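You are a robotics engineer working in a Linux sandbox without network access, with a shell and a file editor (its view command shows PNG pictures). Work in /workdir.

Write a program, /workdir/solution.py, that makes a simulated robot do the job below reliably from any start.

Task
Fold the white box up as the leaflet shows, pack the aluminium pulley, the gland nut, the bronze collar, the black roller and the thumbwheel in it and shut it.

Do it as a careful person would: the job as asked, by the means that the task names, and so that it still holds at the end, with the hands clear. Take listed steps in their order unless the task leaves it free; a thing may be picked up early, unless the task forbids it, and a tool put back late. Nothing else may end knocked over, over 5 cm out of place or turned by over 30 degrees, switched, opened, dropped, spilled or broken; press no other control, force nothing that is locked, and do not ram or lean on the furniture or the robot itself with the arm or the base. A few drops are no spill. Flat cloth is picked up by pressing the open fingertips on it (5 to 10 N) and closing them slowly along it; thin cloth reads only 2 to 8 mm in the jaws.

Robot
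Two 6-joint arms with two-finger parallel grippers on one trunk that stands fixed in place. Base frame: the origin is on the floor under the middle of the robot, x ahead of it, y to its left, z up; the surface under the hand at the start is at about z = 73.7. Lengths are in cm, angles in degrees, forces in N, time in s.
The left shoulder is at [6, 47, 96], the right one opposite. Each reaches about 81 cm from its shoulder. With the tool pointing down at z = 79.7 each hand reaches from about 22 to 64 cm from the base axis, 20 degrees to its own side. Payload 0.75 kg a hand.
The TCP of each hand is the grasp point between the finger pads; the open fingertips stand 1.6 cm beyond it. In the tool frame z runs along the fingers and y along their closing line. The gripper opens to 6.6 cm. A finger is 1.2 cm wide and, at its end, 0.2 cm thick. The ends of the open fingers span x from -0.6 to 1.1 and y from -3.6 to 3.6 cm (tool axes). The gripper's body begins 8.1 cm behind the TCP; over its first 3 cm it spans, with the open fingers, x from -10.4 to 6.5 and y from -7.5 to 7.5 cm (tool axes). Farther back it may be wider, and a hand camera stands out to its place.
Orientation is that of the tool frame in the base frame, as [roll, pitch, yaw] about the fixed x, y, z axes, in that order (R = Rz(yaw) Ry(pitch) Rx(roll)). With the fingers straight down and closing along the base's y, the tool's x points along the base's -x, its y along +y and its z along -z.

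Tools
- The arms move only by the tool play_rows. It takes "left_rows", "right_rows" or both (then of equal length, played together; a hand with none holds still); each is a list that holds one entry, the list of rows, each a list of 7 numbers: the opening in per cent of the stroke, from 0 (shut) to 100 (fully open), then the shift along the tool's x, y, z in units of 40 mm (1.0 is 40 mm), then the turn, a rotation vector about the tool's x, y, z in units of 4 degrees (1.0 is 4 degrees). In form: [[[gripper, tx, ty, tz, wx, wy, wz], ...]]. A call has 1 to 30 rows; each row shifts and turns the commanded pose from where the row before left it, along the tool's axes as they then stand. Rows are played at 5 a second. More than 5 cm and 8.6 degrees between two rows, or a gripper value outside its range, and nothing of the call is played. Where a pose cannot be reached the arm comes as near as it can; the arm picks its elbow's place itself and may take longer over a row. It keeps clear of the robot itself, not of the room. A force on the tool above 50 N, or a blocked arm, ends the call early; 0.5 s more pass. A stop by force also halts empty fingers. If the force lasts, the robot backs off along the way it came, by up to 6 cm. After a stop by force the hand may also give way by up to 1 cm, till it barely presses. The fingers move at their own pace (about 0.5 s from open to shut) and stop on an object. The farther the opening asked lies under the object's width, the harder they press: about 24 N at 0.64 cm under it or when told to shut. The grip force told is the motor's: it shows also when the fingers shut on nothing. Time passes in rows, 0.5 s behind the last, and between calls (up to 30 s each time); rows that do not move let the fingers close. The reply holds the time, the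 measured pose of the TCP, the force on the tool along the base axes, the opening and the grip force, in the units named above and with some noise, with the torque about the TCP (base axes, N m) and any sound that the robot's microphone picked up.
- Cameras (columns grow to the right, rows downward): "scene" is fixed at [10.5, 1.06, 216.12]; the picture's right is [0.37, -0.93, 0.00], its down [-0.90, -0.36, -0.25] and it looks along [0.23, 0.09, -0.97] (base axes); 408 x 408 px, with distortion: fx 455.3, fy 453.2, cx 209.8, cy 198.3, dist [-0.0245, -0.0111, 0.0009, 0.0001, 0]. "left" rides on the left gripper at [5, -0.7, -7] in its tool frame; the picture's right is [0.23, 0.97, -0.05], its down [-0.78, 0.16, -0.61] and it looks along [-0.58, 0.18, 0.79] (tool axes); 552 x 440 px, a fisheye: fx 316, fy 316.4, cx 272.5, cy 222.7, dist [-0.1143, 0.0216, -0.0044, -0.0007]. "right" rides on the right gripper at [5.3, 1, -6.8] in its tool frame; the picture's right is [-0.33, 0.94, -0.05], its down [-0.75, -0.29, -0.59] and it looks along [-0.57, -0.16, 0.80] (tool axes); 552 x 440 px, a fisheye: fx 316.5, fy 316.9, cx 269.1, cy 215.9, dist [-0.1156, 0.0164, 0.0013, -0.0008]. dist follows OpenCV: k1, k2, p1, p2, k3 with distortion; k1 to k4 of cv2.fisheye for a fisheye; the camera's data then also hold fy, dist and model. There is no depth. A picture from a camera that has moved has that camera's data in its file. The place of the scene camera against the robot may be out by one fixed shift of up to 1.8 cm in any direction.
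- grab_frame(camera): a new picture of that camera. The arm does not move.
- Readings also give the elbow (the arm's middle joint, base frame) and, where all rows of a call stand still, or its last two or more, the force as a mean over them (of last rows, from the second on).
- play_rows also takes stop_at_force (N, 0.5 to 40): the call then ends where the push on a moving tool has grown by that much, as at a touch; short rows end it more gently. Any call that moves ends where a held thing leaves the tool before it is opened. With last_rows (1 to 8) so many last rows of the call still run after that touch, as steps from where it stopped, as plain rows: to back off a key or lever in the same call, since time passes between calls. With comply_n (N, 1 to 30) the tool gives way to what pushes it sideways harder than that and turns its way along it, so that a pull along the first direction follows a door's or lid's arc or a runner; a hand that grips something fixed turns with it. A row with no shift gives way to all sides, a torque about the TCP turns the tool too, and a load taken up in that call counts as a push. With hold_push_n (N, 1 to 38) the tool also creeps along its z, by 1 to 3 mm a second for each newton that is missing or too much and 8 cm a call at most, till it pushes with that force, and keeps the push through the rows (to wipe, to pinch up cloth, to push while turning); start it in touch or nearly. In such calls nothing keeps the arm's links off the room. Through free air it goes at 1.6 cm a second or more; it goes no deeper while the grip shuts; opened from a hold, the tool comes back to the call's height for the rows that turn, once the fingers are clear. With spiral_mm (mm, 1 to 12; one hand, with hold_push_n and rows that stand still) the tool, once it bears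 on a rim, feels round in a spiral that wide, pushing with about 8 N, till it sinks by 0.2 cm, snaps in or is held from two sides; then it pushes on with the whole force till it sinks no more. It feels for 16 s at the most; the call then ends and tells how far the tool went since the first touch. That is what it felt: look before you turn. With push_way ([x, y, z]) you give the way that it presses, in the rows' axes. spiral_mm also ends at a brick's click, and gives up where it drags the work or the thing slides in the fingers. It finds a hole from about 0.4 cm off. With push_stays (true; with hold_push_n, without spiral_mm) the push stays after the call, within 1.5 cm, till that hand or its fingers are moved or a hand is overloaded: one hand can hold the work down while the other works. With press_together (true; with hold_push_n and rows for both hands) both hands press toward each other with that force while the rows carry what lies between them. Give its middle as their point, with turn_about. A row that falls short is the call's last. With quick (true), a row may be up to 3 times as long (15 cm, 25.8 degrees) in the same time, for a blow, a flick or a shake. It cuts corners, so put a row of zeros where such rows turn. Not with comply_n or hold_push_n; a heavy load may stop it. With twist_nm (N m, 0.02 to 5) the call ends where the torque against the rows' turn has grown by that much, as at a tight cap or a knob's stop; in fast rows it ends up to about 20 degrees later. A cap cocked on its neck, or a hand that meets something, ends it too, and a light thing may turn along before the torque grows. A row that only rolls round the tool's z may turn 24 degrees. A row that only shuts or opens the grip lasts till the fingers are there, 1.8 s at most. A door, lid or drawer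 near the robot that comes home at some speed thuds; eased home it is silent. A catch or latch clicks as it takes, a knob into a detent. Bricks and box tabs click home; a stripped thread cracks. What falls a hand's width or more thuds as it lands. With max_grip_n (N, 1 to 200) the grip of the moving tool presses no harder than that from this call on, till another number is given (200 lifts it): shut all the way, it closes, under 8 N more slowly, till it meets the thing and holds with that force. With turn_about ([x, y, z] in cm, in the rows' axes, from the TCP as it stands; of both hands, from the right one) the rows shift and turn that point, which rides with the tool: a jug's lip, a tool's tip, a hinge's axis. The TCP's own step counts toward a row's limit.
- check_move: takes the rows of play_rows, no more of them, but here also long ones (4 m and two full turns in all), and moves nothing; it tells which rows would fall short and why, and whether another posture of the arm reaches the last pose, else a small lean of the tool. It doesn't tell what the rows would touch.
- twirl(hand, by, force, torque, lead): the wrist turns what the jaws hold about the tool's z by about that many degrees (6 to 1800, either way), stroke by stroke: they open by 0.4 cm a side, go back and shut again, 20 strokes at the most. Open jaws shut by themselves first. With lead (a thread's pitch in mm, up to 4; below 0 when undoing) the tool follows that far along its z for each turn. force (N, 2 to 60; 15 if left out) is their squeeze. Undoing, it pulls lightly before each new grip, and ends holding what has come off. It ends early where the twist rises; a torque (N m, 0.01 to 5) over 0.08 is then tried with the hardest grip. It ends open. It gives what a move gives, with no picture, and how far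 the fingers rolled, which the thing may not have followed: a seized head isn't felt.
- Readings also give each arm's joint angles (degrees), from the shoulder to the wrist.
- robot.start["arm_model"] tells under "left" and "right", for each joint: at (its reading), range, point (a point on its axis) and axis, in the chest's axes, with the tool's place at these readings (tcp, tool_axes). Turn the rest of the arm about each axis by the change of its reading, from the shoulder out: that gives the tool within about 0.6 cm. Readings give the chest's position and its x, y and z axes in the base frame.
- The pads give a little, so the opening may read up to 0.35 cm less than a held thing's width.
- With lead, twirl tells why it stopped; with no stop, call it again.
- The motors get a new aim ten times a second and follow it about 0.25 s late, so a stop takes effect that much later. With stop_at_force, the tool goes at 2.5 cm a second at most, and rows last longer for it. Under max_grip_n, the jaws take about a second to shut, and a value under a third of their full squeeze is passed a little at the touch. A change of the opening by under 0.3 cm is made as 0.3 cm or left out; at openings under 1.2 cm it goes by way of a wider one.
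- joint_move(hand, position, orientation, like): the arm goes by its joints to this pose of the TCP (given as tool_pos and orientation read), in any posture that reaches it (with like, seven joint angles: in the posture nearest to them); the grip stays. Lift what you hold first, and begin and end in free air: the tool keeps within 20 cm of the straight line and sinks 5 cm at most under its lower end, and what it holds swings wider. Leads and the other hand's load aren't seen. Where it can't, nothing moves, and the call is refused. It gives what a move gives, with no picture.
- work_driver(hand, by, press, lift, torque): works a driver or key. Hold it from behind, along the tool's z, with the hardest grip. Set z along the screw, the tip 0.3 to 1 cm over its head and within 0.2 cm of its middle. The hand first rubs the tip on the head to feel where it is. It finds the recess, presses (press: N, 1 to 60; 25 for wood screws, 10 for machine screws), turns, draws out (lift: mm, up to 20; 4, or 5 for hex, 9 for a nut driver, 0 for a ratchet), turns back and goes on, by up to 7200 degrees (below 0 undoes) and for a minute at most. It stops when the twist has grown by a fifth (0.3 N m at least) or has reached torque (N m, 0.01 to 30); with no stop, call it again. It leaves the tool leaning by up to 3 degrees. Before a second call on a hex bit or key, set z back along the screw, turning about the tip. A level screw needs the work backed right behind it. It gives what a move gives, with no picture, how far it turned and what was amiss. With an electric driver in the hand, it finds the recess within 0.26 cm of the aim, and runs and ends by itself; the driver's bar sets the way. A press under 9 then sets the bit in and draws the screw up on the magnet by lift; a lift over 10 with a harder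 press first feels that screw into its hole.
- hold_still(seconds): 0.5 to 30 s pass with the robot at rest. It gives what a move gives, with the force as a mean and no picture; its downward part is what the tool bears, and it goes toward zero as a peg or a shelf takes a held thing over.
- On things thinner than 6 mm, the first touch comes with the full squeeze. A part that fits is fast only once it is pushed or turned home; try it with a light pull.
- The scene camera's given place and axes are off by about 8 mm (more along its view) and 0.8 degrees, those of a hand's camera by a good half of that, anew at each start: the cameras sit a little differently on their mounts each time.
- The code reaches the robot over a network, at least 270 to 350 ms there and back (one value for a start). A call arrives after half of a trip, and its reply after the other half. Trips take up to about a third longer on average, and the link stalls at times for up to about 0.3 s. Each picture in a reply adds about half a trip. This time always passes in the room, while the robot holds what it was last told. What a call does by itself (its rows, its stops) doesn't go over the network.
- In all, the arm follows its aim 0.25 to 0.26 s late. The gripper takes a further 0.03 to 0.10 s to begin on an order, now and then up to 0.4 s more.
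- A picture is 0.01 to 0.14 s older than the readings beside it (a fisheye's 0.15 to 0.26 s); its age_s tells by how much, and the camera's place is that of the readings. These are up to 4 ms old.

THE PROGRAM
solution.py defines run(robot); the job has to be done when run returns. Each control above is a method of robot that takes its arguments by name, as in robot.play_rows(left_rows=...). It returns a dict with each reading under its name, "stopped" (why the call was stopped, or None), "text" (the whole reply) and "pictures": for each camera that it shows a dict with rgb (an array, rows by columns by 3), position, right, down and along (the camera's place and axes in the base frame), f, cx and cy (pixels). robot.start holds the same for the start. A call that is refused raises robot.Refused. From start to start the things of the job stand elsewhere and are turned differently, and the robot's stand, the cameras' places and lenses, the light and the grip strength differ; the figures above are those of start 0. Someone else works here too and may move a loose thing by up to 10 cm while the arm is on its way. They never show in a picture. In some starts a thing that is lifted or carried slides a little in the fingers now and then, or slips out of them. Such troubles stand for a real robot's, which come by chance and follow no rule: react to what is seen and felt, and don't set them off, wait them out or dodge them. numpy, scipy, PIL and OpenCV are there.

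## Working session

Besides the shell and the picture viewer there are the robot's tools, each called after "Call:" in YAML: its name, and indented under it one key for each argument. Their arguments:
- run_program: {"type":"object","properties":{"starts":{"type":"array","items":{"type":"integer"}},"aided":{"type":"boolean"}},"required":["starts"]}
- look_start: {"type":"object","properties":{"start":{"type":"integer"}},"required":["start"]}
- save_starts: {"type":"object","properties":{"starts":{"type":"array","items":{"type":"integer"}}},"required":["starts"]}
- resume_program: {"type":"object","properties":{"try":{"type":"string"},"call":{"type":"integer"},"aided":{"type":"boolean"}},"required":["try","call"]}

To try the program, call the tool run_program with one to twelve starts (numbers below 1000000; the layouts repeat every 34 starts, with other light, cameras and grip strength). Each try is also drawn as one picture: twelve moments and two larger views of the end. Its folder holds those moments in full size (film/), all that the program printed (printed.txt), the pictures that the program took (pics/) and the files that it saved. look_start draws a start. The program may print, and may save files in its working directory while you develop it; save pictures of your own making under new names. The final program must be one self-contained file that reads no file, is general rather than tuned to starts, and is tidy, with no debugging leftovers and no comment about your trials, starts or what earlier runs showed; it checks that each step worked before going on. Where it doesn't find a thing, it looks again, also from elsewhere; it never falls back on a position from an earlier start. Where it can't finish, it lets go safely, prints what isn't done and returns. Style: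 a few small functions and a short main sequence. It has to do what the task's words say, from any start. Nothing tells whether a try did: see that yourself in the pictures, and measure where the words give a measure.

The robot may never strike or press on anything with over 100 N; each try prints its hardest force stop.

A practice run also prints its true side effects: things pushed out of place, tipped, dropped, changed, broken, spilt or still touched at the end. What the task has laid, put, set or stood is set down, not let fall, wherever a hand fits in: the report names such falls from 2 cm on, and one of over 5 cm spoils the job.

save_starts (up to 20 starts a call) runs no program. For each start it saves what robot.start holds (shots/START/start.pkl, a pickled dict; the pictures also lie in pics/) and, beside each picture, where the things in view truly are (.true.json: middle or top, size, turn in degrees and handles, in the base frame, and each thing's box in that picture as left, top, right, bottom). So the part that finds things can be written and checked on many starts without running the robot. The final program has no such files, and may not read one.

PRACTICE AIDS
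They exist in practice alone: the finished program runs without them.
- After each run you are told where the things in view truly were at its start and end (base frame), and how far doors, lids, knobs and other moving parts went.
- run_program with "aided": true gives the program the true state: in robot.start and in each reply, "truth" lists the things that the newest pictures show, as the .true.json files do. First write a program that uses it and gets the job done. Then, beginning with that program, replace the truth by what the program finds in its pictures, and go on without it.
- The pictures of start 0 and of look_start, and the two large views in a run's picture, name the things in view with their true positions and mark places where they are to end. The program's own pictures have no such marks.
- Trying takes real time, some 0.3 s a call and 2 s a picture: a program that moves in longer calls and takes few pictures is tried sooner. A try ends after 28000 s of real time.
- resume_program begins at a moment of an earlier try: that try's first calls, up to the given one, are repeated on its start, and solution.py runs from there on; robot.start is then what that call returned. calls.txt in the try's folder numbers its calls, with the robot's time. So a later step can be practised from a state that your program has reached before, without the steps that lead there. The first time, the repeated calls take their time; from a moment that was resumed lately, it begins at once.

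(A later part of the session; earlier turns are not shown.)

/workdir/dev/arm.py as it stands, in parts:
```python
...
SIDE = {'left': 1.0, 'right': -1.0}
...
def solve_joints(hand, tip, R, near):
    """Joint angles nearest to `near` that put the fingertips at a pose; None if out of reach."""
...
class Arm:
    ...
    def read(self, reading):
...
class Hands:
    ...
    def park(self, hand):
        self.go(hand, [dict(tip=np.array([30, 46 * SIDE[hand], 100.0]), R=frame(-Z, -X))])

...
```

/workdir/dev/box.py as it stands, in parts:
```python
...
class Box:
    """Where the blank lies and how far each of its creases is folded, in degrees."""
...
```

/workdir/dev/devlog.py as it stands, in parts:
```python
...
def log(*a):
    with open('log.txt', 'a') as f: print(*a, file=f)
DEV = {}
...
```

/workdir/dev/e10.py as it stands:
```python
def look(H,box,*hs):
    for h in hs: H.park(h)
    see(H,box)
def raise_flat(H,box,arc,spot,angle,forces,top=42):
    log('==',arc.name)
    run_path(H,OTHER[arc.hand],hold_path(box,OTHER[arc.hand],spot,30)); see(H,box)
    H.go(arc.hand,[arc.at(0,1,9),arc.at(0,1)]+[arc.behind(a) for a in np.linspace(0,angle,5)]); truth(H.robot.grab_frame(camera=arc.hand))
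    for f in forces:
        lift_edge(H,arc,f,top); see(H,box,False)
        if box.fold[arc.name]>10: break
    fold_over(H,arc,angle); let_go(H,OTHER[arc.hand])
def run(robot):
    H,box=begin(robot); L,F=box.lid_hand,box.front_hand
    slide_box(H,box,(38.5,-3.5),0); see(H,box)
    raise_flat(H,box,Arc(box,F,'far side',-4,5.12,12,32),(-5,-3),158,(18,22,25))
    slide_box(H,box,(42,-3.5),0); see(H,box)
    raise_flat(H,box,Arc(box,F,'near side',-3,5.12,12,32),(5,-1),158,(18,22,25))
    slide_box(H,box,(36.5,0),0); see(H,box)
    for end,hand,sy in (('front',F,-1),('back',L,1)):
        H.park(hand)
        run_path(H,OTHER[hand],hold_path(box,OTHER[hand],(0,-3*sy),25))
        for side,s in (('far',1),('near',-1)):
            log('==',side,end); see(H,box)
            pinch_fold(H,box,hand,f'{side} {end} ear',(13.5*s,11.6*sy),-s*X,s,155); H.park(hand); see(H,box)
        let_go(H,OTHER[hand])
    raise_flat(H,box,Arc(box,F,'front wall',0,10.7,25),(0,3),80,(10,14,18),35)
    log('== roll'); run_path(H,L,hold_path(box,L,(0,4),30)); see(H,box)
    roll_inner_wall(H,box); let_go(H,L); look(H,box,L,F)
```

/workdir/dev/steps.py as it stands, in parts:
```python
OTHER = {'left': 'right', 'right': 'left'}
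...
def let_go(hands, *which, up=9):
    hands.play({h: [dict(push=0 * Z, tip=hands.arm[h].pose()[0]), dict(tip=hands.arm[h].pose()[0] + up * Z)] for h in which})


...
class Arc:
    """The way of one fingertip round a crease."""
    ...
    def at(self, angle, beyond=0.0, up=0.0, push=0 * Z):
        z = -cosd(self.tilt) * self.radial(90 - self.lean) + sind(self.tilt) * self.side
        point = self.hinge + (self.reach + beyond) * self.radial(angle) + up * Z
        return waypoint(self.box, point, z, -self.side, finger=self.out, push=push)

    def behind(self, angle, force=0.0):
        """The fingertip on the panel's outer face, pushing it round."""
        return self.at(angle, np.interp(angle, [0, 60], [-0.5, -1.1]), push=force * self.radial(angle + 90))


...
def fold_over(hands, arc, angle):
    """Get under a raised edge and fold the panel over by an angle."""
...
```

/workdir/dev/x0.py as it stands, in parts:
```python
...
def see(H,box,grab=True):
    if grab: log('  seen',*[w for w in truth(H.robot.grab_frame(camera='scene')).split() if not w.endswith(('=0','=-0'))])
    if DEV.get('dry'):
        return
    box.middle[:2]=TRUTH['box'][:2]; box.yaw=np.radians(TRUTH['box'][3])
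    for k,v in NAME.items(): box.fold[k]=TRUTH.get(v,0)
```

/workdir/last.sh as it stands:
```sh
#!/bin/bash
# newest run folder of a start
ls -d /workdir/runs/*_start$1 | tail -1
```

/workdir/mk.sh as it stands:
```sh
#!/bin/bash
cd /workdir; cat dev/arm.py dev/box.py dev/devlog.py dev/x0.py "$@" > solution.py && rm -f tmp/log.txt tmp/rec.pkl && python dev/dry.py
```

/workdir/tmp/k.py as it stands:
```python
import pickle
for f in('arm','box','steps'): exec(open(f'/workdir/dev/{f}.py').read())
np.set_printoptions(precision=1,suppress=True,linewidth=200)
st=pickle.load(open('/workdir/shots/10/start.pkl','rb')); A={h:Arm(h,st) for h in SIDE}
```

Call:
run_program:
  starts: [10]
  aided: true

```text
start 10: the program crashed; ended at 22 s after 11 calls; force stops 0; side effects: none; picture: runs/018_start10/film.png
truly, at the start (base frame, cm): white box middle [43.3, 2.2, 73.2], turned 0.0 degrees; aluminium pulley middle [31.8, 33.6, 74.0], turned -11.0 degrees; white box inside top [43.3, 2.4, 73.4], turned 0.0 degrees; gland nut middle [35.7, -20.8, 74.0], turned 179.0 degrees; bronze collar middle [32.6, 43.3, 74.1], turned -45.0 degrees; black roller middle [51.7, -25.6, 74.0], turned 5.0 degrees; thumbwheel middle [51.8, -33.1, 73.9], turned -58.0 degrees; white box left front ear middle [30.5, -8.5, 73.2], turned to -0.0 degrees (shut 90.0, open 0.0); white box wall top middle [43.2, -11.4, 73.2], turned to -0.0 degrees (shut 90.0, open 0.0); white box inner wall middle [43.2, -14.2, 73.2], turned to -0.0 degrees (shut 90.0, open 0.0); white box front wall middle [43.2, -8.5, 73.2], turned to -0.0 degrees (shut 90.0, open 0.0); white box left side middle [30.6, 2.3, 73.2], turned to 0.0 degrees (shut 90.0, open 0.0); white box left back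 ear middle [30.7, 13.0, 73.2], turned to 0.0 degrees (shut 90.0, open 0.0); white box left lid wing middle [31.8, 23.5, 73.2], turned to 0.0 degrees (shut 90.0, open 0.0); white box back wall middle [43.4, 12.9, 73.2], turned to -0.0 degrees (shut 90.0, open 0.0); white box lid middle [43.4, 23.1, 73.2], turned to 0.0 degrees (shut 90.0, open 0.0)
truly, at the end (base frame, cm): white box middle [39.1, -2.9, 73.2], turned -1.0 degrees; aluminium pulley middle [31.5, 33.7, 74.0], turned -14.0 degrees; white box inside top [39.1, -2.8, 73.4], turned -1.0 degrees; gland nut middle [35.4, -23.7, 74.0], turned -152.0 degrees; bronze collar middle [32.6, 43.3, 74.1], turned -45.0 degrees; black roller middle [51.7, -25.6, 74.0], turned 5.0 degrees; thumbwheel middle [51.8, -33.1, 73.9], turned -58.0 degrees; white box lid middle [39.5, 18.0, 73.2], turned to 0.0 degrees (shut 90.0, open 0.0); white box back wall middle [39.3, 7.8, 73.2], turned to -0.0 degrees (shut 90.0, open 0.0); white box lid flap middle [39.6, 27.8, 73.2], turned to 0.0 degrees (shut 90.0, open 0.0); white box front wall middle [38.9, -13.7, 73.2], turned to 0.3 degrees (shut 90.0, open 0.0); white box left lid wing middle [27.8, 18.5, 73.2], turned to 0.0 degrees (shut 90.0, open 0.0); white box left side middle [26.4, -2.7, 73.2], turned to 0.0 degrees (shut 90.0, open 0.0); white box right lid wing middle [51.1, 18.1, 73.2], turned to 0.0 degrees (shut 90.0, open 0.0); white box right side middle [51.8, -3.1, 73.2], turned to 0.0 degrees (shut 90.0, open 0.0); white box wall top middle [38.9, -16.5, 73.3], turned to 0.1 degrees (shut 90.0, open 0.0)
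truly, parts that move: white box left front ear turns from 90 (shut) to 0 (open) degrees: -0 at the start, -0 to -0 on the way, -0 at the end; white box wall top turns from 90 (shut) to 0 (open) degrees: -0 at the start, -0 to 0.1 on the way, 0.1 at the end; white box inner wall turns from 90 (shut) to 0 (open) degrees: -0 at the start, -0 to -0 on the way, -0 at the end; white box front wall turns from 90 (shut) to 0 (open) degrees: -0 at the start, -0 to 0.3 on the way, 0.3 at the end; white box left side turns from 90 (shut) to 0 (open) degrees: 0 at the start, 0 to 0 on the way, 0 at the end; white box left back ear turns from 90 (shut) to 0 (open) degrees: 0 at the start, 0 to 0 on the way, 0 at the end; white box left lid wing turns from 90 (shut) to 0 (open) degrees: 0 at the start, 0 to 0 on the way, 0 at the end; white box back wall turns from 90 (shut) to 0 (open) degrees: -0 at the start, -0 to -0 on the way, -0 at the end
Traceback (most recent call last):
  File "solution.py", line 504, in run
    raise_flat(H,box,Arc(box,F,'far side',-4,5.12,12,32),(-5,-3),158,(18,22,25))
    ~~~~~~~~~~^^^^^^^^^^^^^^^^^^^^^^^^^^^^^^^^^^^^^^^^^^^^^^^^^^^^^^^^^^^^^^^^^^
  File "solution.py", line 495, in raise_flat
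    run_path(H,OTHER[arc.hand],hold_path(box,OTHER[arc.hand],spot,30)); see(H,box)
    ~~~~~~~~^^^^^^^^^^^^^^^^^^^^^^^^^^^^^^^^^^^^^^^^^^^^^^^^^^^^^^^^^^
  File "solution.py", line 357, in run_path
    hands.go(hand, path)
    ~~~~~~~~^^^^^^^^^^^^
  File "solution.py", line 172, in go
    reply = self.robot.joint_move(hand=hand, position=(tip - R @ TIP).tolist(),
Refused: it found no way there; nothing moved
```

```bash
cd /workdir && python - <<'E'
s=open('dev/e10.py').read()
s=s.replace("    log('==',arc.name)\n","    log('==',arc.name); H.park(arc.hand)\n")
s=s.replace("fold_over(H,arc,angle); let_go(H,OTHER[arc.hand])","fold_over(H,arc,angle); let_go(H,OTHER[arc.hand]); look(H,box,*SIDE)")
open('dev/e10.py','w').write(s)
E
./mk.sh dev/steps.py dev/e10.py
```

```text
ok 78
```

Call:
run_program:
  starts: [10]
  aided: true

```text
start 10: the program crashed; ended at 92 s after 43 calls; force stops 0; side effects: sample box is still touched; picture: runs/019_start10/film.png
truly, at the start (base frame, cm): white box middle [43.3, 2.2, 73.2], turned 0.0 degrees; aluminium pulley middle [31.8, 33.6, 74.0], turned -11.0 degrees; white box inside top [43.3, 2.4, 73.4], turned 0.0 degrees; gland nut middle [35.7, -20.8, 74.0], turned 179.0 degrees; bronze collar middle [32.6, 43.3, 74.1], turned -45.0 degrees; black roller middle [51.7, -25.6, 74.0], turned 5.0 degrees; thumbwheel middle [51.8, -33.1, 73.9], turned -58.0 degrees; white box left front ear middle [30.5, -8.5, 73.2], turned to -0.0 degrees (shut 90.0, open 0.0); white box wall top middle [43.2, -11.4, 73.2], turned to -0.0 degrees (shut 90.0, open 0.0); white box inner wall middle [43.2, -14.2, 73.2], turned to -0.0 degrees (shut 90.0, open 0.0); white box front wall middle [43.2, -8.5, 73.2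], turned to -0.0 degrees (shut 90.0, open 0.0); white box left side middle [30.6, 2.3, 73.2], turned to 0.0 degrees (shut 90.0, open 0.0); white box left back ear middle [30.7, 13.0, 73.2], turned to 0.0 degrees (shut 90.0, open 0.0); white box left lid wing middle [31.8, 23.5, 73.2], turned to 0.0 degrees (shut 90.0, open 0.0); white box back wall middle [43.4, 12.9, 73.2], turned to -0.0 degrees (shut 90.0, open 0.0); white box lid middle [43.4, 23.1, 73.2], turned to 0.0 degrees (shut 90.0, open 0.0)
truly, at the end (base frame, cm): white box middle [42.1, -3.6, 73.2], turned -1.0 degrees; aluminium pulley middle [31.5, 33.7, 74.0], turned -13.0 degrees; white box inside top [42.1, -3.4, 73.4], turned -1.0 degrees; gland nut middle [35.7, -24.3, 74.0], turned -151.0 degrees; bronze collar middle [32.6, 43.3, 74.1], turned -45.0 degrees; black roller middle [51.7, -25.6, 74.0], turned 5.0 degrees; thumbwheel middle [51.8, -33.1, 73.9], turned -58.0 degrees; white box right side middle [52.3, -3.8, 75.8], turned to 87.9 degrees (shut 90.0, open 0.0); white box front wall middle [41.9, -14.3, 73.2], turned to 0.2 degrees (shut 90.0, open 0.0); white box right front ear middle [53.8, -14.0, 75.7], turned to -35.8 degrees (shut 90.0, open 0.0); white box back wall middle [42.3, 7.2, 73.2], turned to 0.0 degrees (shut 90.0, open 0.0); white box right back ear middle [54.2, 6.3, 75.7], turned to -35.8 degrees (shut 90.0, open 0.0); white box wall top middle [41.8, -17.2, 73.2], turned to 0.1 degrees (shut 90.0, open 0.0); white box inner wall middle [41.8, -20.0, 73.3], turned to 0.1 degrees (shut 90.0, open 0.0); white box left side middle [29.4, -3.3, 73.2], turned to 0.0 degrees (shut 90.0, open 0.0); white box left front ear middle [29.2, -14.1, 73.2], turned to 0.0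 degrees (shut 90.0, open 0.0)
truly, parts that move: white box left front ear turns from 90 (shut) to 0 (open) degrees: -0 at the start, -0 to -0 on the way, 0 at the end; white box wall top turns from 90 (shut) to 0 (open) degrees: -0 at the start, -0 to 0.1 on the way, 0.1 at the end; white box inner wall turns from 90 (shut) to 0 (open) degrees: -0 at the start, -0 to 0.1 on the way, 0.1 at the end; white box front wall turns from 90 (shut) to 0 (open) degrees: -0 at the start, -0 to 0.3 on the way, 0.2 at the end; white box left side turns from 90 (shut) to 0 (open) degrees: 0 at the start, 0 to 0 on the way, 0 at the end; white box left back ear turns from 90 (shut) to 0 (open) degrees: 0 at the start, 0 to 0 on the way, 0 at the end; white box left lid wing turns from 90 (shut) to 0 (open) degrees: 0 at the start, 0 to 0 on the way, 0 at the end; white box back wall turns from 90 (shut) to 0 (open) degrees: -0 at the start, -0 to -0 on the way, 0 at the end
Traceback (most recent call last):
  File "solution.py", line 506, in run
    raise_flat(H,box,Arc(box,F,'near side',-3,5.12,12,32),(5,-1),158,(18,22,25))
    ~~~~~~~~~~^^^^^^^^^^^^^^^^^^^^^^^^^^^^^^^^^^^^^^^^^^^^^^^^^^^^^^^^^^^^^^^^^^
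  File "solution.py", line 496, in raise_flat
    H.go(arc.hand,[arc.at(0,1,9),arc.at(0,1)]+[arc.behind(a) for a in np.linspace(0,angle,5)]); truth(H.robot.grab_frame(camera=arc.hand))
    ~~~~^^^^^^^^^^^^^^^^^^^^^^^^^^^^^^^^^^^^^^^^^^^^^^^^^^^^^^^^^^^^^^^^^^^^^^^^^^^^^^^^^^^^^^
  File "solution.py", line 169, in go
    raise Stuck(f'the {hand} hand cannot follow its path from {np.round(path[0]["tip"], 1)}')
<run_path>.Stuck: the right hand cannot follow its path from [29.  -5.9 83.2]
```

```bash
cd /workdir && cat runs/019_start10/log.txt
```

```text
2 l[30.4 45.8 100.2] e[0.35 -0.18 0.17] F[7 -2 2] w6.6 r[32.8 -12.1 97.9] e[0.07 -0.00 -0.01] F[2 3 1] w6.6 Lfe=0 T=0 I=0 F=0 Ls=0 Fl=0 Rfe=0 Lw=0 Lbe=0 box=(43.3,2.2,73.2,-0.3,0) 
4 r[30.4 -45.8 100.2] e[0.38 0.17 0.18] F[7 2 4] w6.6 box=(43.3,2.2,73.2,-0.4,0) Lid=0 Rw=0 
8 l[-0.1 19.4 9.7] e[-0.15 -0.24 0.37] F[-9 2 2] w6.6 r[-12.5 -48.3 26.8] e[-0.08 -0.02 -0.03] F[8 1 4] w6.6 B=0 Rbe=0 Rs=0 
10 l[-0.0 19.4 0.5] e[-0.06 -0.23 0.07] F[-7 3 11] w3.3 box=(43.4,2.1,73.2,-0.3,0) 
13 r[-0.0 1.4 9.9] e[-0.08 -0.03 0.65] F[-10 -9 2] w6.6 box=(43.5,2.0,73.2,-0.4,0) 
15 r[0.0 1.4 0.5] e[-0.01 0.01 0.09] F[-8 -10 12] w3.3 box=(43.5,2.1,73.2,-0.3,0) 
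19 l[0.4 20.1 0.5] e[0.41 0.48 0.09] F[7 0 -0] w3.3 r[0.1 1.3 0.6] e[0.11 -0.05 0.11] F[6 7 0] w3.3 box=(39.1,-2.9,73.2,-1.3,0) 
21 l[0.5 20.0 9.6] e[0.09 -0.05 0.08] F[-1 0 -6] w3.3 r[0.2 1.3 9.5] e[0.02 -0.00 -0.07] F[-1 -1 -6] w3.3 box=(39.0,-3.0,73.2,-1.4,0) 
  seen box=(39.0, -3.0, 73.2, -1.4, 0)
== far side
23 r[-7.6 -43.0 27.0] e[0.40 0.18 0.18] F[8 1 2] w3.3 box=(39.0,-3.0,73.2,-1.3,0) 
27 l[-4.6 -3.2 9.9] e[0.34 0.14 0.62] F[-6 9 3] w3.3 box=(39.0,-3.0,73.2,-1.4,0) 
31 l[-4.9 -3.4 0.5] e[0.05 0.02 0.03] F[0 3 25] w3.3 box=(39.0,-3.1,73.2,-1.5,0) 
  seen box=(39.1, -3.1, 73.2, -1.5, 0)
34 r[13.2 -3.6 10.6] e[0.08 -0.05 0.71] F[-18 -10 1] w3.3 box=(39.1,-3.1,73.2,-1.4,0) 
37 r[12.0 -3.6 0.9] e[-0.12 0.02 0.10] F[30 6 -4] w6.6 box=(39.0,-3.1,73.2,-1.6,0) 
42 l[-4.3 -3.0 0.5] e[0.92 0.26 0.04] F[4 -1 22] w3.3 r[12.9 -3.6 3.4] e[-0.04 -0.04 0.13] F[-19 -10 3] w6.6 box=(38.5,-2.9,73.2,-1.9,0) Rs=11 
43 r[11.9 -3.6 1.3] e[0.29 0.00 0.13] F[18 10 -6] w6.6 box=(38.5,-3.0,73.2,-1.9,0) Rs=13 
44 l[-3.7 -3.3 0.5] e[0.77 0.22 0.03] F[-4 6 24] w3.3 r[11.1 -3.6 3.6] e[0.58 -0.03 0.27] F[19 8 -8] w6.6 box=(38.4,-3.0,73.2,-2.3,0) Rs=34 
   round 33.94375 5.7 lag 0.17
46 r[8.9 -3.4 5.1] e[0.23 0.21 0.54] F[17 7 -4] w6.6 box=(38.3,-3.0,73.2,-2.2,0) Rs=68 
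   round 64.9578125 6.8 lag -0.00
48 r[6.0 -3.0 5.2] e[-0.49 0.58 0.26] F[14 7 -2] w6.6 Rs=105 
   round 95.97187500000001 6.8 lag -0.50
49 r[4.2 -3.1 4.3] e[-0.37 0.48 0.13] F[14 8 -2] w6.6 Rs=133 
   round 126.9859375 5.3 lag -0.22
51 r[4.0 -3.1 3.6] e[0.74 0.44 1.17] F[7 2 12] w6.6 Rfe=-12 Rbe=-12 Rs=141 
   round 158.0 4.5 lag 1.35
52 r[3.8 -3.1 3.4] e[0.58 0.45 0.91] F[7 1 15] w6.6 Rfe=-22 Rbe=-22 Rs=145 
   round 158.0 11.3 lag 1.05
54 r[3.6 -3.2 3.1] e[0.36 0.41 0.63] F[1 -4 18] w6.6 Rfe=-34 Rbe=-34 Rs=149 
   round 158.0 16.7 lag 0.73
55 r[3.3 -3.2 2.5] e[0.04 0.39 0.03] F[12 6 8] w6.6 Rfe=-73 Rbe=-73 Rs=159 
   round 158.0 17.4 lag 0.04
58 r[8.9 -3.5 11.4] e[0.07 0.13 0.08] F[-2 0 -6] w6.6 Rfe=-36 box=(38.3,-3.1,73.2,-2.3,0) Rs=88 
61 l[-3.5 -3.4 9.5] e[0.06 -0.15 0.05] F[1 -2 -6] w3.3 box=(38.4,-3.1,73.2,-2.5,0) Rbe=-36 
64 l[-9.6 48.5 26.9] e[0.41 -0.23 0.10] F[7 0 1] w3.3  
66 r[-6.5 -43.0 27.0] e[0.38 0.17 0.19] F[7 2 3] w6.6 box=(38.4,-3.1,73.2,-2.3,0) 
  seen Rfe=-36 box=(38.4, -3.1, 73.2, -2.3, 0) Rbe=-36 Rs=88
70 l[0.6 19.6 10.0] e[0.59 -0.04 0.70] F[-0 0 2] w3.3  
72 l[0.1 19.7 0.5] e[0.10 0.06 0.06] F[-6 5 10] w3.3 box=(38.5,-3.3,73.2,-2.3,0) 
74 r[-0.1 1.3 9.8] e[-0.10 -0.09 0.51] F[-7 -7 4] w6.6  
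76 r[0.0 1.4 0.6] e[-0.03 0.05 0.10] F[-8 -10 13] w3.3 box=(38.6,-3.3,73.2,-2.3,0) 
79 l[0.2 19.8 0.5] e[0.17 0.22 0.08] F[-8 4 10] w3.3 r[-0.2 1.6 0.6] e[-0.20 0.20 0.10] F[-9 -6 11] w3.3 box=(41.9,-3.5,73.2,-0.8,0) 
81 l[0.3 19.8 9.6] e[0.06 -0.03 0.07] F[-1 0 -6] w3.3 r[-0.2 1.7 9.5] e[-0.05 0.09 -0.01] F[-1 -0 -6] w3.3 box=(41.9,-3.5,73.2,-1.0,0) 
  seen Rfe=-36 box=(41.9, -3.5, 73.2, -1.0, 0) Rbe=-36 Rs=88
== near side
84 r[-10.7 -42.5 27.0] e[0.42 0.18 0.20] F[7 -0 2] w3.3  
88 l[4.8 -1.7 10.1] e[-0.22 -0.29 0.78] F[-13 10 3] w3.3 box=(41.9,-3.5,73.2,-1.1,0) 
91 l[4.8 -1.6 0.5] e[-0.23 -0.20 0.05] F[-1 1 25] w3.3 box=(42.1,-3.6,73.2,-1.2,0) 
  seen Rfe=-36 box=(42.1, -3.6, 73.2, -1.2, 0) Rbe=-36 Rs=88
```

View /workdir/runs/019_start10/film.png

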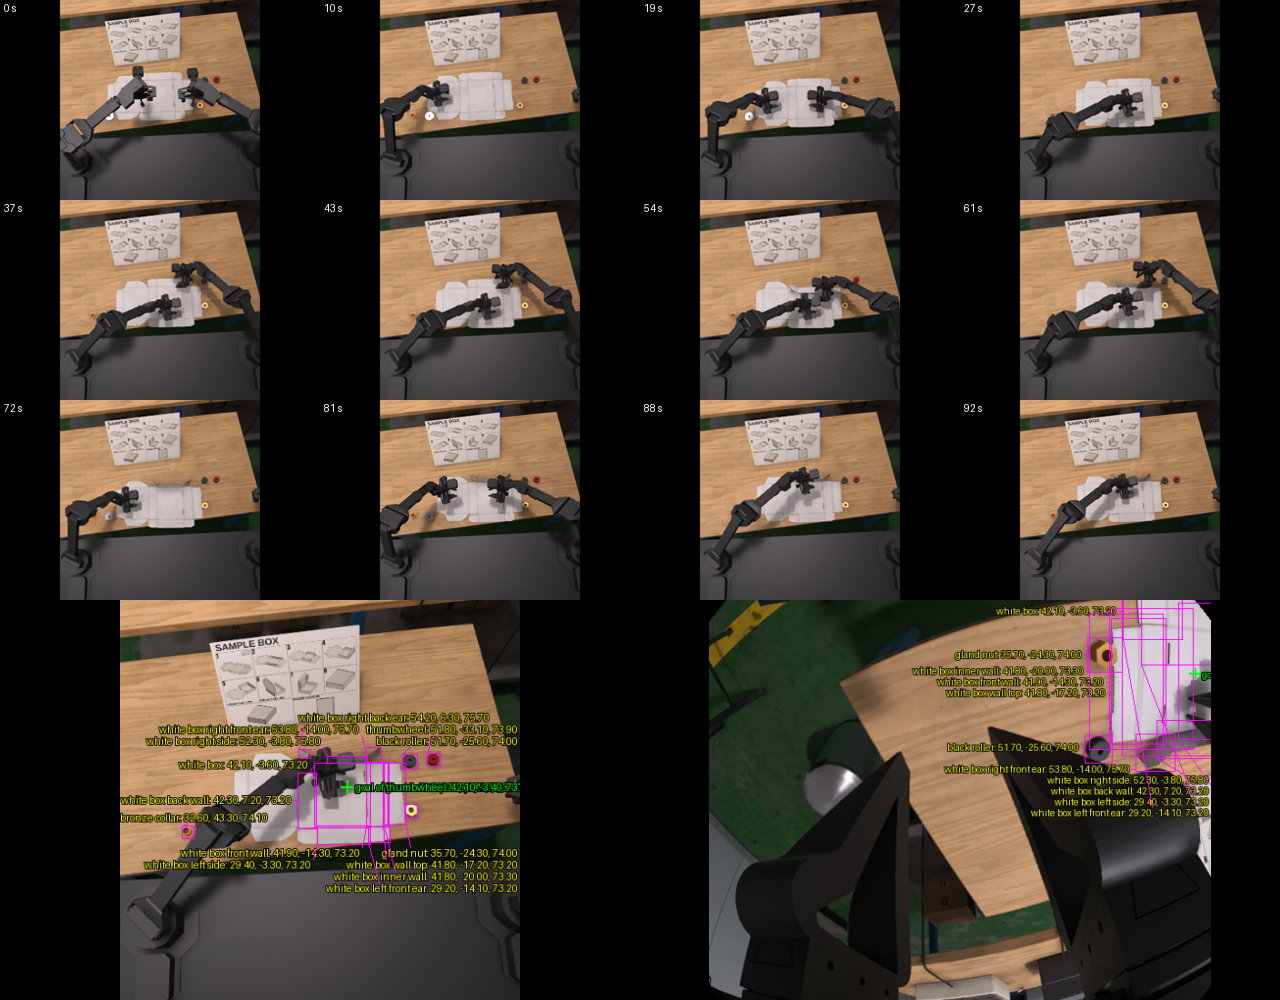

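```bash
cd /workdir
cat > tmp/t.py <<'E'
exec(open('/workdir/tmp/k.py').read())
box=Box([42.1,-3.6,73.2],np.radians(-1.2))
for hand,al in (('right',-3),('left',3)):
 for lean,tilt in ((12,32),(12,25),(12,20),(12,10),(15,0)):
    arc=Arc(box,hand,'near side',al,5.12,lean,tilt)
    p=[arc.at(0,1,9),arc.at(0,1)]+[arc.behind(a) for a in np.linspace(0,143,5)]
    q=np.zeros(6); out=[]
    for w in p:
        q=solve_joints(hand,w['tip'],w['R'],q); out.append(np.degrees(q[[1,3,4]]).round().astype(int).tolist())
    print(hand,lean,tilt,out)
E
python tmp/t.py; cat runs/019_start10/calls.txt | cut -c1-100 | sed -n 10,30p
```

```text
right 12 32 [[17, 34, 13], [32, 121, 8], [33, 110, 9], [29, 79, 9], [29, 61, 12], [30, 56, 14], [34, 58, 16]]
right 12 25 [[19, 6, 20], [32, 21, 6], [33, 24, 8], [29, 19, 12], [29, 19, 16], [31, 20, 18], [34, 23, 19]]
right 12 20 [[20, -2, 27], [32, -4, 13], [33, -1, 14], [30, 1, 18], [30, 4, 22], [32, 6, 24], [35, 8, 24]]
right 12 10 [[24, -10, 41], [35, -14, 28], [36, -13, 29], [33, -11, 33], [33, -9, 35], [35, -7, 37], [38, -6, 36]]
right 15 0 [[28, -17, 53], [38, -21, 42], [39, -21, 42], [36, -19, 45], [36, -18, 48], [38, -17, 49], [41, -17, 48]]
left 12 32 [[26, 20, 18], [38, 57, 7], [39, 54, 9], [36, 40, 12], [36, 35, 16], [38, 35, 19], [41, 37, 20]]
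left 12 25 [[27, 4, 27], [39, 7, 14], [40, 9, 15], [37, 9, 19], [37, 10, 23], [39, 12, 25], [42, 14, 26]]
left 12 20 [[29, -2, 34], [40, -4, 22], [41, -2, 22], [38, 0, 26], [38, 1, 30], [40, 3, 32], [44, 5, 32]]
left 12 10 [[33, -9, 48], [43, -11, 37], [44, -10, 38], [42, -9, 41], [42, -8, 44], [44, -7, 46], [48, -6, 46]]
left 15 0 [[38, -16, 62], [47, -18, 51], [48, -18, 51], [46, -17, 55], [46, -16, 57], [49, -15, 59], [52, -15, 59]]
10 21.0 s grab_frame
11 23.2 s joint_move
12 27.3 s joint_move
13 30.7 s play_rows
14 31.0 s grab_frame
15 33.7 s joint_move
16 34.0 s grab_frame
17 37.2 s play_rows
18 41.5 s play_rows
19 42.7 s play_rows
20 44.5 s play_rows
21 46.2 s play_rows
22 47.8 s play_rows
23 49.4 s play_rows
24 51.1 s play_rows
25 52.3 s play_rows
26 53.5 s play_rows
27 54.6 s play_rows
28 58.0 s play_rows
29 61.4 s play_rows
30 63.5 s joint_move
```

```bash
cd /workdir && python - <<'E'
s=open('dev/e10.py').read()
s=s.replace("12,32),(-5,-3),158","12,32),(-5,-3),140").replace("-3,5.12,12,32),(5,-1),158","-3,5.12,12,18),(5,-2),140")
s=s.replace("log('==',side,end); see(H,box)\n","log('==',side,end); see(H,box); box.fold[side+' side']=88\n")
open('dev/e10.py','w').write(s)
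E
./mk.sh dev/steps.py dev/e10.py
```

```text
ok 78
```

Call:
run_program:
  starts: [10]
  aided: true

```text
start 10: the program crashed; ended at 42 s after 18 calls; force stops 0; side effects: sample box is still touched; picture: runs/020_start10/film.png
truly, at the start (base frame, cm): white box middle [43.3, 2.2, 73.2], turned 0.0 degrees; aluminium pulley middle [31.8, 33.6, 74.0], turned -11.0 degrees; white box inside top [43.3, 2.4, 73.4], turned 0.0 degrees; gland nut middle [35.7, -20.8, 74.0], turned 179.0 degrees; bronze collar middle [32.6, 43.3, 74.1], turned -45.0 degrees; black roller middle [51.7, -25.6, 74.0], turned 5.0 degrees; thumbwheel middle [51.8, -33.1, 73.9], turned -58.0 degrees; white box left front ear middle [30.5, -8.5, 73.2], turned to -0.0 degrees (shut 90.0, open 0.0); white box wall top middle [43.2, -11.4, 73.2], turned to -0.0 degrees (shut 90.0, open 0.0); white box inner wall middle [43.2, -14.2, 73.2], turned to -0.0 degrees (shut 90.0, open 0.0); white box front wall middle [43.2, -8.5, 73.2], turned to -0.0 degrees (shut 90.0, open 0.0); white box left side middle [30.6, 2.3, 73.2], turned to 0.0 degrees (shut 90.0, open 0.0); white box left back ear middle [30.7, 13.0, 73.2], turned to 0.0 degrees (shut 90.0, open 0.0); white box left lid wing middle [31.8, 23.5, 73.2], turned to 0.0 degrees (shut 90.0, open 0.0); white box back wall middle [43.4, 12.9, 73.2], turned to -0.0 degrees (shut 90.0, open 0.0); white box lid middle [43.4, 23.1, 73.2], turned to 0.0 degrees (shut 90.0, open 0.0)
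truly, at the end (base frame, cm): white box middle [39.6, -2.8, 73.2], turned 0.0 degrees; aluminium pulley middle [31.4, 33.6, 74.0], turned -15.0 degrees; white box inside top [39.6, -2.7, 73.4], turned 0.0 degrees; gland nut middle [35.4, -23.9, 74.0], turned -150.0 degrees; bronze collar middle [32.6, 43.3, 74.1], turned -45.0 degrees; black roller middle [51.7, -25.6, 74.0], turned 5.0 degrees; thumbwheel middle [51.8, -33.1, 73.9], turned -58.0 degrees; white box right side middle [52.3, -2.9, 73.9], turned to 14.9 degrees (shut 90.0, open 0.0); white box right front ear middle [52.2, -13.7, 73.9], turned to 0.0 degrees (shut 90.0, open 0.0); white box left side middle [26.9, -2.7, 73.2], turned to 0.1 degrees (shut 90.0, open 0.0); white box front wall middle [39.6, -13.6, 73.2], turned to 0.3 degrees (shut 90.0, open 0.0); white box left front ear middle [26.9, -13.5, 73.2], turned to 0.0 degrees (shut 90.0, open 0.0); white box wall top middle [39.5, -16.4, 73.3], turned to 0.1 degrees (shut 90.0, open 0.0); white box back wall middle [39.7, 7.9, 73.2], turned to 0.0 degrees (shut 90.0, open 0.0); white box inner wall middle [39.5, -19.3, 73.3], turned to 0.1 degrees (shut 90.0, open 0.0); white box left back ear middle [27.0, 8.0, 73.2], turned to 0.0 degrees (shut 90.0, open 0.0)
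truly, parts that move: white box left front ear turns from 90 (shut) to 0 (open) degrees: -0 at the start, -0 to -0 on the way, 0 at the end; white box wall top turns from 90 (shut) to 0 (open) degrees: -0 at the start, -0 to 0.1 on the way, 0.1 at the end; white box inner wall turns from 90 (shut) to 0 (open) degrees: -0 at the start, -0 to 0.1 on the way, 0.1 at the end; white box front wall turns from 90 (shut) to 0 (open) degrees: -0 at the start, -0 to 0.3 on the way, 0.3 at the end; white box left side turns from 90 (shut) to 0 (open) degrees: 0 at the start, 0 to 0.1 on the way, 0.1 at the end; white box left back ear turns from 90 (shut) to 0 (open) degrees: 0 at the start, 0 to 0 on the way, 0 at the end; white box left lid wing turns from 90 (shut) to 0 (open) degrees: 0 at the start, 0 to 0 on the way, 0 at the end; white box back wall turns from 90 (shut) to 0 (open) degrees: -0 at the start, -0 to -0 on the way, 0 at the end
Traceback (most recent call last):
  File "solution.py", line 504, in run
    raise_flat(H,box,Arc(box,F,'far side',-4,5.12,12,32),(-5,-3),140,(18,22,25))
    ~~~~~~~~~~^^^^^^^^^^^^^^^^^^^^^^^^^^^^^^^^^^^^^^^^^^^^^^^^^^^^^^^^^^^^^^^^^^
  File "solution.py", line 500, in raise_flat
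    fold_over(H,arc,angle); let_go(H,OTHER[arc.hand]); look(H,box,*SIDE)
    ~~~~~~~~~^^^^^^^^^^^^^
  File "solution.py", line 437, in fold_over
    hands.play({arc.hand: [arc.at(low, 1.3), arc.behind(low)]})
    ~~~~~~~~~~^^^^^^^^^^^^^^^^^^^^^^^^^^^^^^^^^^^^^^^^^^^^^^^^^
  File "solution.py", line 195, in play
    rows[h] += self.arm[h].rows_to(p + t * shift, R @ rotmat(t * spin), grip, push + t * more)
               ~~~~~~~~~~~~~~~~~~~^^^^^^^^^^^^^^^^^^^^^^^^^^^^^^^^^^^^^^^^^^^^^^^^^^^^^^^^^^^^
  File "solution.py", line 133, in rows_to
    q = self.joints_for(tip, R, self.aim)
  File "solution.py", line 108, in joints_for
    raise Stuck(f'the {self.hand} hand cannot reach {np.round(tip, 1)}')
<run_path>.Stuck: the right hand cannot reach [53.  -6.5 74.5]
```

```bash
cd /workdir && sed -n '/== far side/,$p' $(./last.sh 10)/log.txt | grep -v ' 2[67]\.[0-9]\] e' | cut -c1-200 | sed -n '14,$p'
```

```text
(no output)
```

```bash
cd /workdir && python - <<'E'
s=open('dev/e10.py').read()
s=s.replace("(38.5,-3.5)","(37.5,-4)").replace("def run(robot):","def main(robot):")
open('dev/e10.py','w').write(s)
s=open('dev/x0.py').read()
s+='''
def run(robot):
    if DEV.get('dry'): return main(robot)
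    try: main(robot)
    except Exception:
        import traceback; log(traceback.format_exc()[-700:])
'''
open('dev/x0.py','w').write(s)
E
cat > show.sh <<'E'
#!/bin/bash
# show.sh START FROM_PATTERN
sed -n "/${2:-.}/,\$p" $(/workdir/last.sh $1)/log.txt | grep -v ' 2[67]\.[0-9]\] e' | cut -c1-190
E
chmod +x show.sh; ./mk.sh dev/steps.py dev/e10.py
```

```text
ok 78
```

Call:
run_program:
  starts: [10]
  aided: true

```text
start 10: the program ran to its end; ended at 230 s after 102 calls; force stops 0; side effects: sample box is still touched; picture: runs/021_start10/film.png
truly, at the start (base frame, cm): white box middle [43.3, 2.2, 73.2], turned 0.0 degrees; aluminium pulley middle [31.8, 33.6, 74.0], turned -11.0 degrees; white box inside top [43.3, 2.4, 73.4], turned 0.0 degrees; gland nut middle [35.7, -20.8, 74.0], turned 179.0 degrees; bronze collar middle [32.6, 43.3, 74.1], turned -45.0 degrees; black roller middle [51.7, -25.6, 74.0], turned 5.0 degrees; thumbwheel middle [51.8, -33.1, 73.9], turned -58.0 degrees; white box left front ear middle [30.5, -8.5, 73.2], turned to -0.0 degrees (shut 90.0, open 0.0); white box wall top middle [43.2, -11.4, 73.2], turned to -0.0 degrees (shut 90.0, open 0.0); white box inner wall middle [43.2, -14.2, 73.2], turned to -0.0 degrees (shut 90.0, open 0.0); white box front wall middle [43.2, -8.5, 73.2], turned to -0.0 degrees (shut 90.0, open 0.0); white box left side middle [30.6, 2.3, 73.2], turned to 0.0 degrees (shut 90.0, open 0.0); white box left back ear middle [30.7, 13.0, 73.2], turned to 0.0 degrees (shut 90.0, open 0.0); white box left lid wing middle [31.8, 23.5, 73.2], turned to 0.0 degrees (shut 90.0, open 0.0); white box back wall middle [43.4, 12.9, 73.2], turned to -0.0 degrees (shut 90.0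, open 0.0); white box lid middle [43.4, 23.1, 73.2], turned to 0.0 degrees (shut 90.0, open 0.0)
truly, at the end (base frame, cm): white box middle [39.3, -0.8, 73.2], turned 19.0 degrees; aluminium pulley middle [31.1, 34.5, 74.0], turned -13.0 degrees; white box inside top [39.2, -0.6, 73.4], turned 19.0 degrees; gland nut middle [35.7, -25.2, 74.0], turned -150.0 degrees; bronze collar middle [32.6, 43.3, 74.1], turned -45.0 degrees; black roller middle [51.7, -25.6, 74.0], turned 5.0 degrees; thumbwheel middle [51.8, -33.1, 73.9], turned -58.0 degrees; white box front wall middle [42.8, -10.9, 73.2], turned to 0.0 degrees (shut 90.0, open 0.0); white box right front ear middle [49.2, -5.9, 76.2], turned to 83.8 degrees (shut 90.0, open 0.0); white box left front ear middle [34.5, -12.5, 76.2], turned to 55.4 degrees (shut 90.0, open 0.0); white box wall top middle [43.7, -13.6, 73.2], turned to -0.0 degrees (shut 90.0, open 0.0); white box left side middle [29.2, -4.3, 75.7], turned to 77.3 degrees (shut 90.0, open 0.0); white box right side middle [49.3, 2.7, 75.8], turned to 80.5 degrees (shut 90.0, open 0.0); white box inner wall middle [44.7, -16.3, 73.2], turned to 0.0 degrees (shut 90.0, open 0.0); white box right back ear middle [44.0, 9.5, 76.2], turned to 83.3 degrees (shut 90.0, open 0.0); white box back wall middle [35.8, 9.4, 73.2], turned to 0.0 degrees (shut 90.0, open 0.0)
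truly, parts that move: white box left front ear turns from 90 (shut) to 0 (open) degrees: -0 at the start, -10 to 122.6 on the way, 55.4 at the end; white box wall top turns from 90 (shut) to 0 (open) degrees: -0 at the start, -0 to -0 on the way, -0 at the end; white box inner wall turns from 90 (shut) to 0 (open) degrees: -0 at the start, -0 to -0 on the way, 0 at the end; white box front wall turns from 90 (shut) to 0 (open) degrees: -0 at the start, -0 to -0 on the way, 0 at the end; white box left side turns from 90 (shut) to 0 (open) degrees: 0 at the start, 0 to 139.4 on the way, 77.3 at the end; white box left back ear turns from 90 (shut) to 0 (open) degrees: 0 at the start, -10 to 0.1 on the way, -1.1 at the end; white box left lid wing turns from 90 (shut) to 0 (open) degrees: 0 at the start, 0 to 0 on the way, 0 at the end; white box back wall turns from 90 (shut) to 0 (open) degrees: -0 at the start, -0 to -0 on the way, 0 at the end
```

```bash
cd /workdir && ./show.sh 10 '== near side'
```

```text
== near side
96 l[4.8 -2.7 10.2] e[-0.25 -0.26 0.88] F[-13 12 2] w3.3 box=(42.0,-3.5,73.2,-0.7,0) 
99 l[4.8 -2.6 0.5] e[-0.22 -0.21 0.05] F[1 -1 24] w3.3 box=(42.2,-3.6,73.2,-1.1,0) 
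  seen Rfe=-1 box=(42.2, -3.6, 73.2, -1.1, 0) Rbe=-1 Rs=80
102 r[-13.0 -2.7 10.3] e[0.02 -0.12 0.43] F[-4 -6 1] w3.3 box=(42.2,-3.6,73.2,-1.2,0) 
105 l[4.0 -2.9 0.5] e[-0.89 -0.63 0.01] F[9 4 26] w3.3 r[-12.6 -2.8 0.4] e[-0.50 -0.24 -0.29] F[-25 -10 8] w6.6 box=(41.5,-4.0,73.2,-1.7,0) 
109 r[-12.9 -2.3 3.3] e[0.03 0.23 0.18] F[1 2 3] w6.6 Ls=23 box=(41.8,-4.2,73.2,-0.3,0) 
110 r[-11.3 -2.6 1.6] e[0.10 -0.03 0.06] F[-6 -7 3] w6.6  
112 r[-10.3 -2.3 3.5] e[0.18 0.22 0.21] F[-4 0 -9] w6.6 Ls=46 box=(41.9,-4.2,73.2,-0.3,0) 
   round 34.761250000000004 5.7 lag -0.24
114 r[-9.2 -2.3 4.3] e[-0.32 0.23 -0.05] F[-8 -2 -5] w6.6 Ls=60 box=(42.0,-4.2,73.2,-0.3,0) 
   round 61.07093750000001 4.5 lag 0.37
116 r[-7.0 -2.4 5.0] e[0.17 0.17 0.16] F[-12 -6 3] w6.6 Ls=90 
   round 87.38062500000001 5.9 lag -0.18
117 r[-5.3 -2.4 4.7] e[0.07 0.16 0.17] F[-10 -6 5] w6.6 Ls=114 
   round 113.6903125 5.2 lag 0.01
119 r[-3.8 -2.3 3.7] e[0.03 0.18 0.33] F[-11 -7 9] w6.6 Lfe=-6 Ls=138 Lbe=-6 
   round 140.0 5.3 lag 0.24
120 Lfe=-9 Ls=139 Lbe=-9 
   round 140.0 7.1 lag 0.13
121 Lfe=-10 Lbe=-10 
   round 140.0 8.0 lag 0.10
124 r[-9.9 -2.5 10.8] e[-0.03 0.07 0.06] F[-1 0 -6] w6.6 Lfe=-1 Ls=77 box=(42.0,-4.2,73.2,-0.2,0) 
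128 l[4.2 -2.4 9.6] e[-0.03 -0.00 0.06] F[1 -0 -7] w3.3 Lbe=-1 box=(42.0,-4.1,73.2,0.3,0) 
  seen Lfe=-1 Ls=77 Rfe=-1 Lbe=-1 box=(42.0, -4.1, 73.2, 0.3, 0) Rbe=-1 Rs=80
135 l[0.1 19.8 9.7] e[0.11 0.19 0.45] F[-7 4 3] w3.3  
137 l[0.1 19.6 0.5] e[0.09 0.00 0.08] F[-6 4 13] w3.3 box=(42.1,-4.3,73.2,0.3,0) 
139 r[-0.1 1.3 9.9] e[-0.13 -0.11 0.56] F[-9 -7 2] w6.6  
142 r[0.1 1.4 0.5] e[0.03 0.03 0.08] F[-8 -8 12] w3.3 box=(42.2,-4.3,73.2,0.3,0) 
144 l[0.1 19.6 0.5] e[0.09 -0.00 0.08] F[5 -4 0] w3.3 r[0.6 0.9 0.6] e[0.59 -0.44 0.11] F[7 4 -1] w3.3 box=(37.6,-0.6,73.2,1.8,0) 
146 l[0.2 19.6 9.6] e[0.05 0.01 0.06] F[-0 -1 -6] w3.3 r[0.7 0.9 9.6] e[0.08 -0.08 0.01] F[-1 -0 -6] w3.3 box=(37.5,-0.6,73.2,1.7,0) 
  seen Lfe=-1 Ls=77 Rfe=-1 Lbe=-1 box=(37.5, -0.6, 73.2, 1.7, 0) Rbe=-1 Rs=80
150 l[-0.0 2.7 9.8] e[-0.05 0.06 0.52] F[-7 7 2] w3.3  
153 l[0.0 2.6 0.5] e[-0.01 -0.05 0.04] F[-5 6 23] w3.3 box=(37.6,-0.8,73.2,1.6,0) 
== far front
  seen Lfe=-1 Ls=77 Rfe=-1 Lbe=-1 box=(37.6, -0.8, 73.2, 1.6, 0) Rbe=-1 Rs=80
156 r[10.6 -11.7 9.0] e[0.04 -0.09 0.63] F[-14 -10 1] w3.3 box=(37.7,-0.8,73.2,1.5,0) 
159 r[10.4 -11.5 3.4] e[0.10 0.06 0.04] F[-0 -1 4] w0.2 box=(37.7,-0.8,73.2,1.6,0) Rs=88 
166 r[8.5 -4.8 3.4] e[-0.17 -0.42 0.04] F[-17 -18 2] w0.2 Rfe=150 box=(37.6,-0.9,73.2,1.4,0) 
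167 r[8.8 -4.7 3.5] e[0.18 -0.25 0.05] F[-17 -16 3] w0.2 Rfe=156 
172 r[6.7 -8.2 9.4] e[-0.07 -0.01 -0.07] F[-2 0 -6] w3.0 Rfe=84 box=(37.7,-0.9,73.2,1.4,0) Rs=80 
  seen Lfe=-1 Ls=77 Rfe=84 Lbe=-1 box=(37.7, -0.9, 73.2, 1.4, 0) Rbe=-1 Rs=80
== near front
  seen Lfe=-1 Ls=77 Rfe=84 Lbe=-1 box=(37.7, -0.9, 73.2, 1.4, 0) Rbe=-1 Rs=80
178 r[-10.5 -11.8 8.6] e[-0.01 -0.23 0.27] F[-5 -8 1] w3.0  
181 r[-10.3 -11.6 3.4] e[0.05 -0.04 0.02] F[1 3 5] w0.2 Lfe=-2 Ls=88 
188 l[0.5 3.4 0.5] e[0.62 0.45 0.05] F[-7 14 21] w3.3 r[-4.1 -7.6 3.6] e[4.69 -3.03 0.17] F[5 -17 3] w0.2 Lfe=121 Ls=87 box=(39.1,-0.8,73.2,15.9,0) 
189 r[-3.6 -7.8 3.6] e[5.19 -3.26 0.16] F[1 0 -1] w0.2 Lfe=123 box=(39.2,-0.9,73.2,18.9,0) stopped in row 2 (right hand): the arm was blocked (hand on the other arm); the commanded pose is n
194 r[-2.6 -12.3 9.7] e[4.19 -3.94 0.22] F[0 -0 -5] w3.0 Lfe=55 Ls=77 box=(39.2,-1.0,73.2,19.1,0)  stops so far: 1
  seen Lfe=55 Ls=77 Rfe=84 Lbe=-1 box=(39.2, -1.0, 73.2, 19.0, 0) Rbe=-1 Rs=80
200 l[1.2 2.9 12.9] e[1.37 -0.26 3.35] F[-2 1 -6] w3.3 box=(39.2,-0.9,73.2,19.1,0)  stops so far: 1
207 r[0.0 -2.6 0.5] e[-0.04 0.03 0.05] F[-6 -6 25] w3.3 box=(39.3,-0.8,73.2,19.0,0)  stops so far: 1
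== far back
  seen Lfe=55 Ls=77 Rfe=84 Lbe=-1 box=(39.3, -0.8, 73.2, 19.0, 0) Rbe=-1 Rs=80
210 l[10.5 11.7 9.0] e[-0.02 0.06 0.65] F[-11 8 1] w3.3   stops so far: 1
213 l[10.3 11.6 3.4] e[0.01 -0.02 0.07] F[1 -0 5] w0.2 Rbe=-2 Rs=86  stops so far: 1
220 l[8.4 4.7 3.5] e[-0.40 0.19 0.11] F[-13 13 2] w0.2 box=(39.3,-0.8,73.2,19.1,0) Rbe=149 Rs=88  stops so far: 1
221 l[8.7 4.6 3.5] e[-0.03 0.14 0.09] F[-14 14 3] w0.2 Rbe=155  stops so far: 1
226 l[6.6 8.2 9.6] e[-0.08 -0.07 0.11] F[0 -1 -5] w3.0 box=(39.3,-0.8,73.2,19.0,0) Rbe=83 Rs=80  stops so far: 1
  seen Lfe=55 Ls=77 Rfe=84 Lbe=-1 box=(39.3, -0.8, 73.2, 19.1, 0) Rbe=83 Rs=80
== near back
  seen Lfe=55 Ls=77 Rfe=84 Lbe=-1 box=(39.3, -0.8, 73.2, 19.1, 0) Rbe=83 Rs=80
Traceback (most recent call last):
  File "solution.py", line 322, in run
    try: main(robot)
         ~~~~^^^^^^^
  File "solution.py", line 519, in main
    pinch_fold(H,box,hand,f'{side} {end} ear',(13.5*s,11.6*sy),-s*X,s,155); H.park(hand); see(H,box)
    ~~~~~~~~~~^^^^^^^^^^^^^^^^^^^^^^^^^^^^^^^^^^^^^^^^^^^^^^^^^^^^^^^^^^^^
  File "solution.py", line 467, in pinch_fold
    hands.go(hand, take + roll)
    ~~~~~~~~^^^^^^^^^^^^^^^^^^^
  File "solution.py", line 169, in go
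    raise Stuck(f'the {hand} hand cannot follow its path from {np.round(path[0]["tip"], 1)}')
<run_path>.Stuck: the left hand cannot follow its path from [25.6  6.7 81.6]
```

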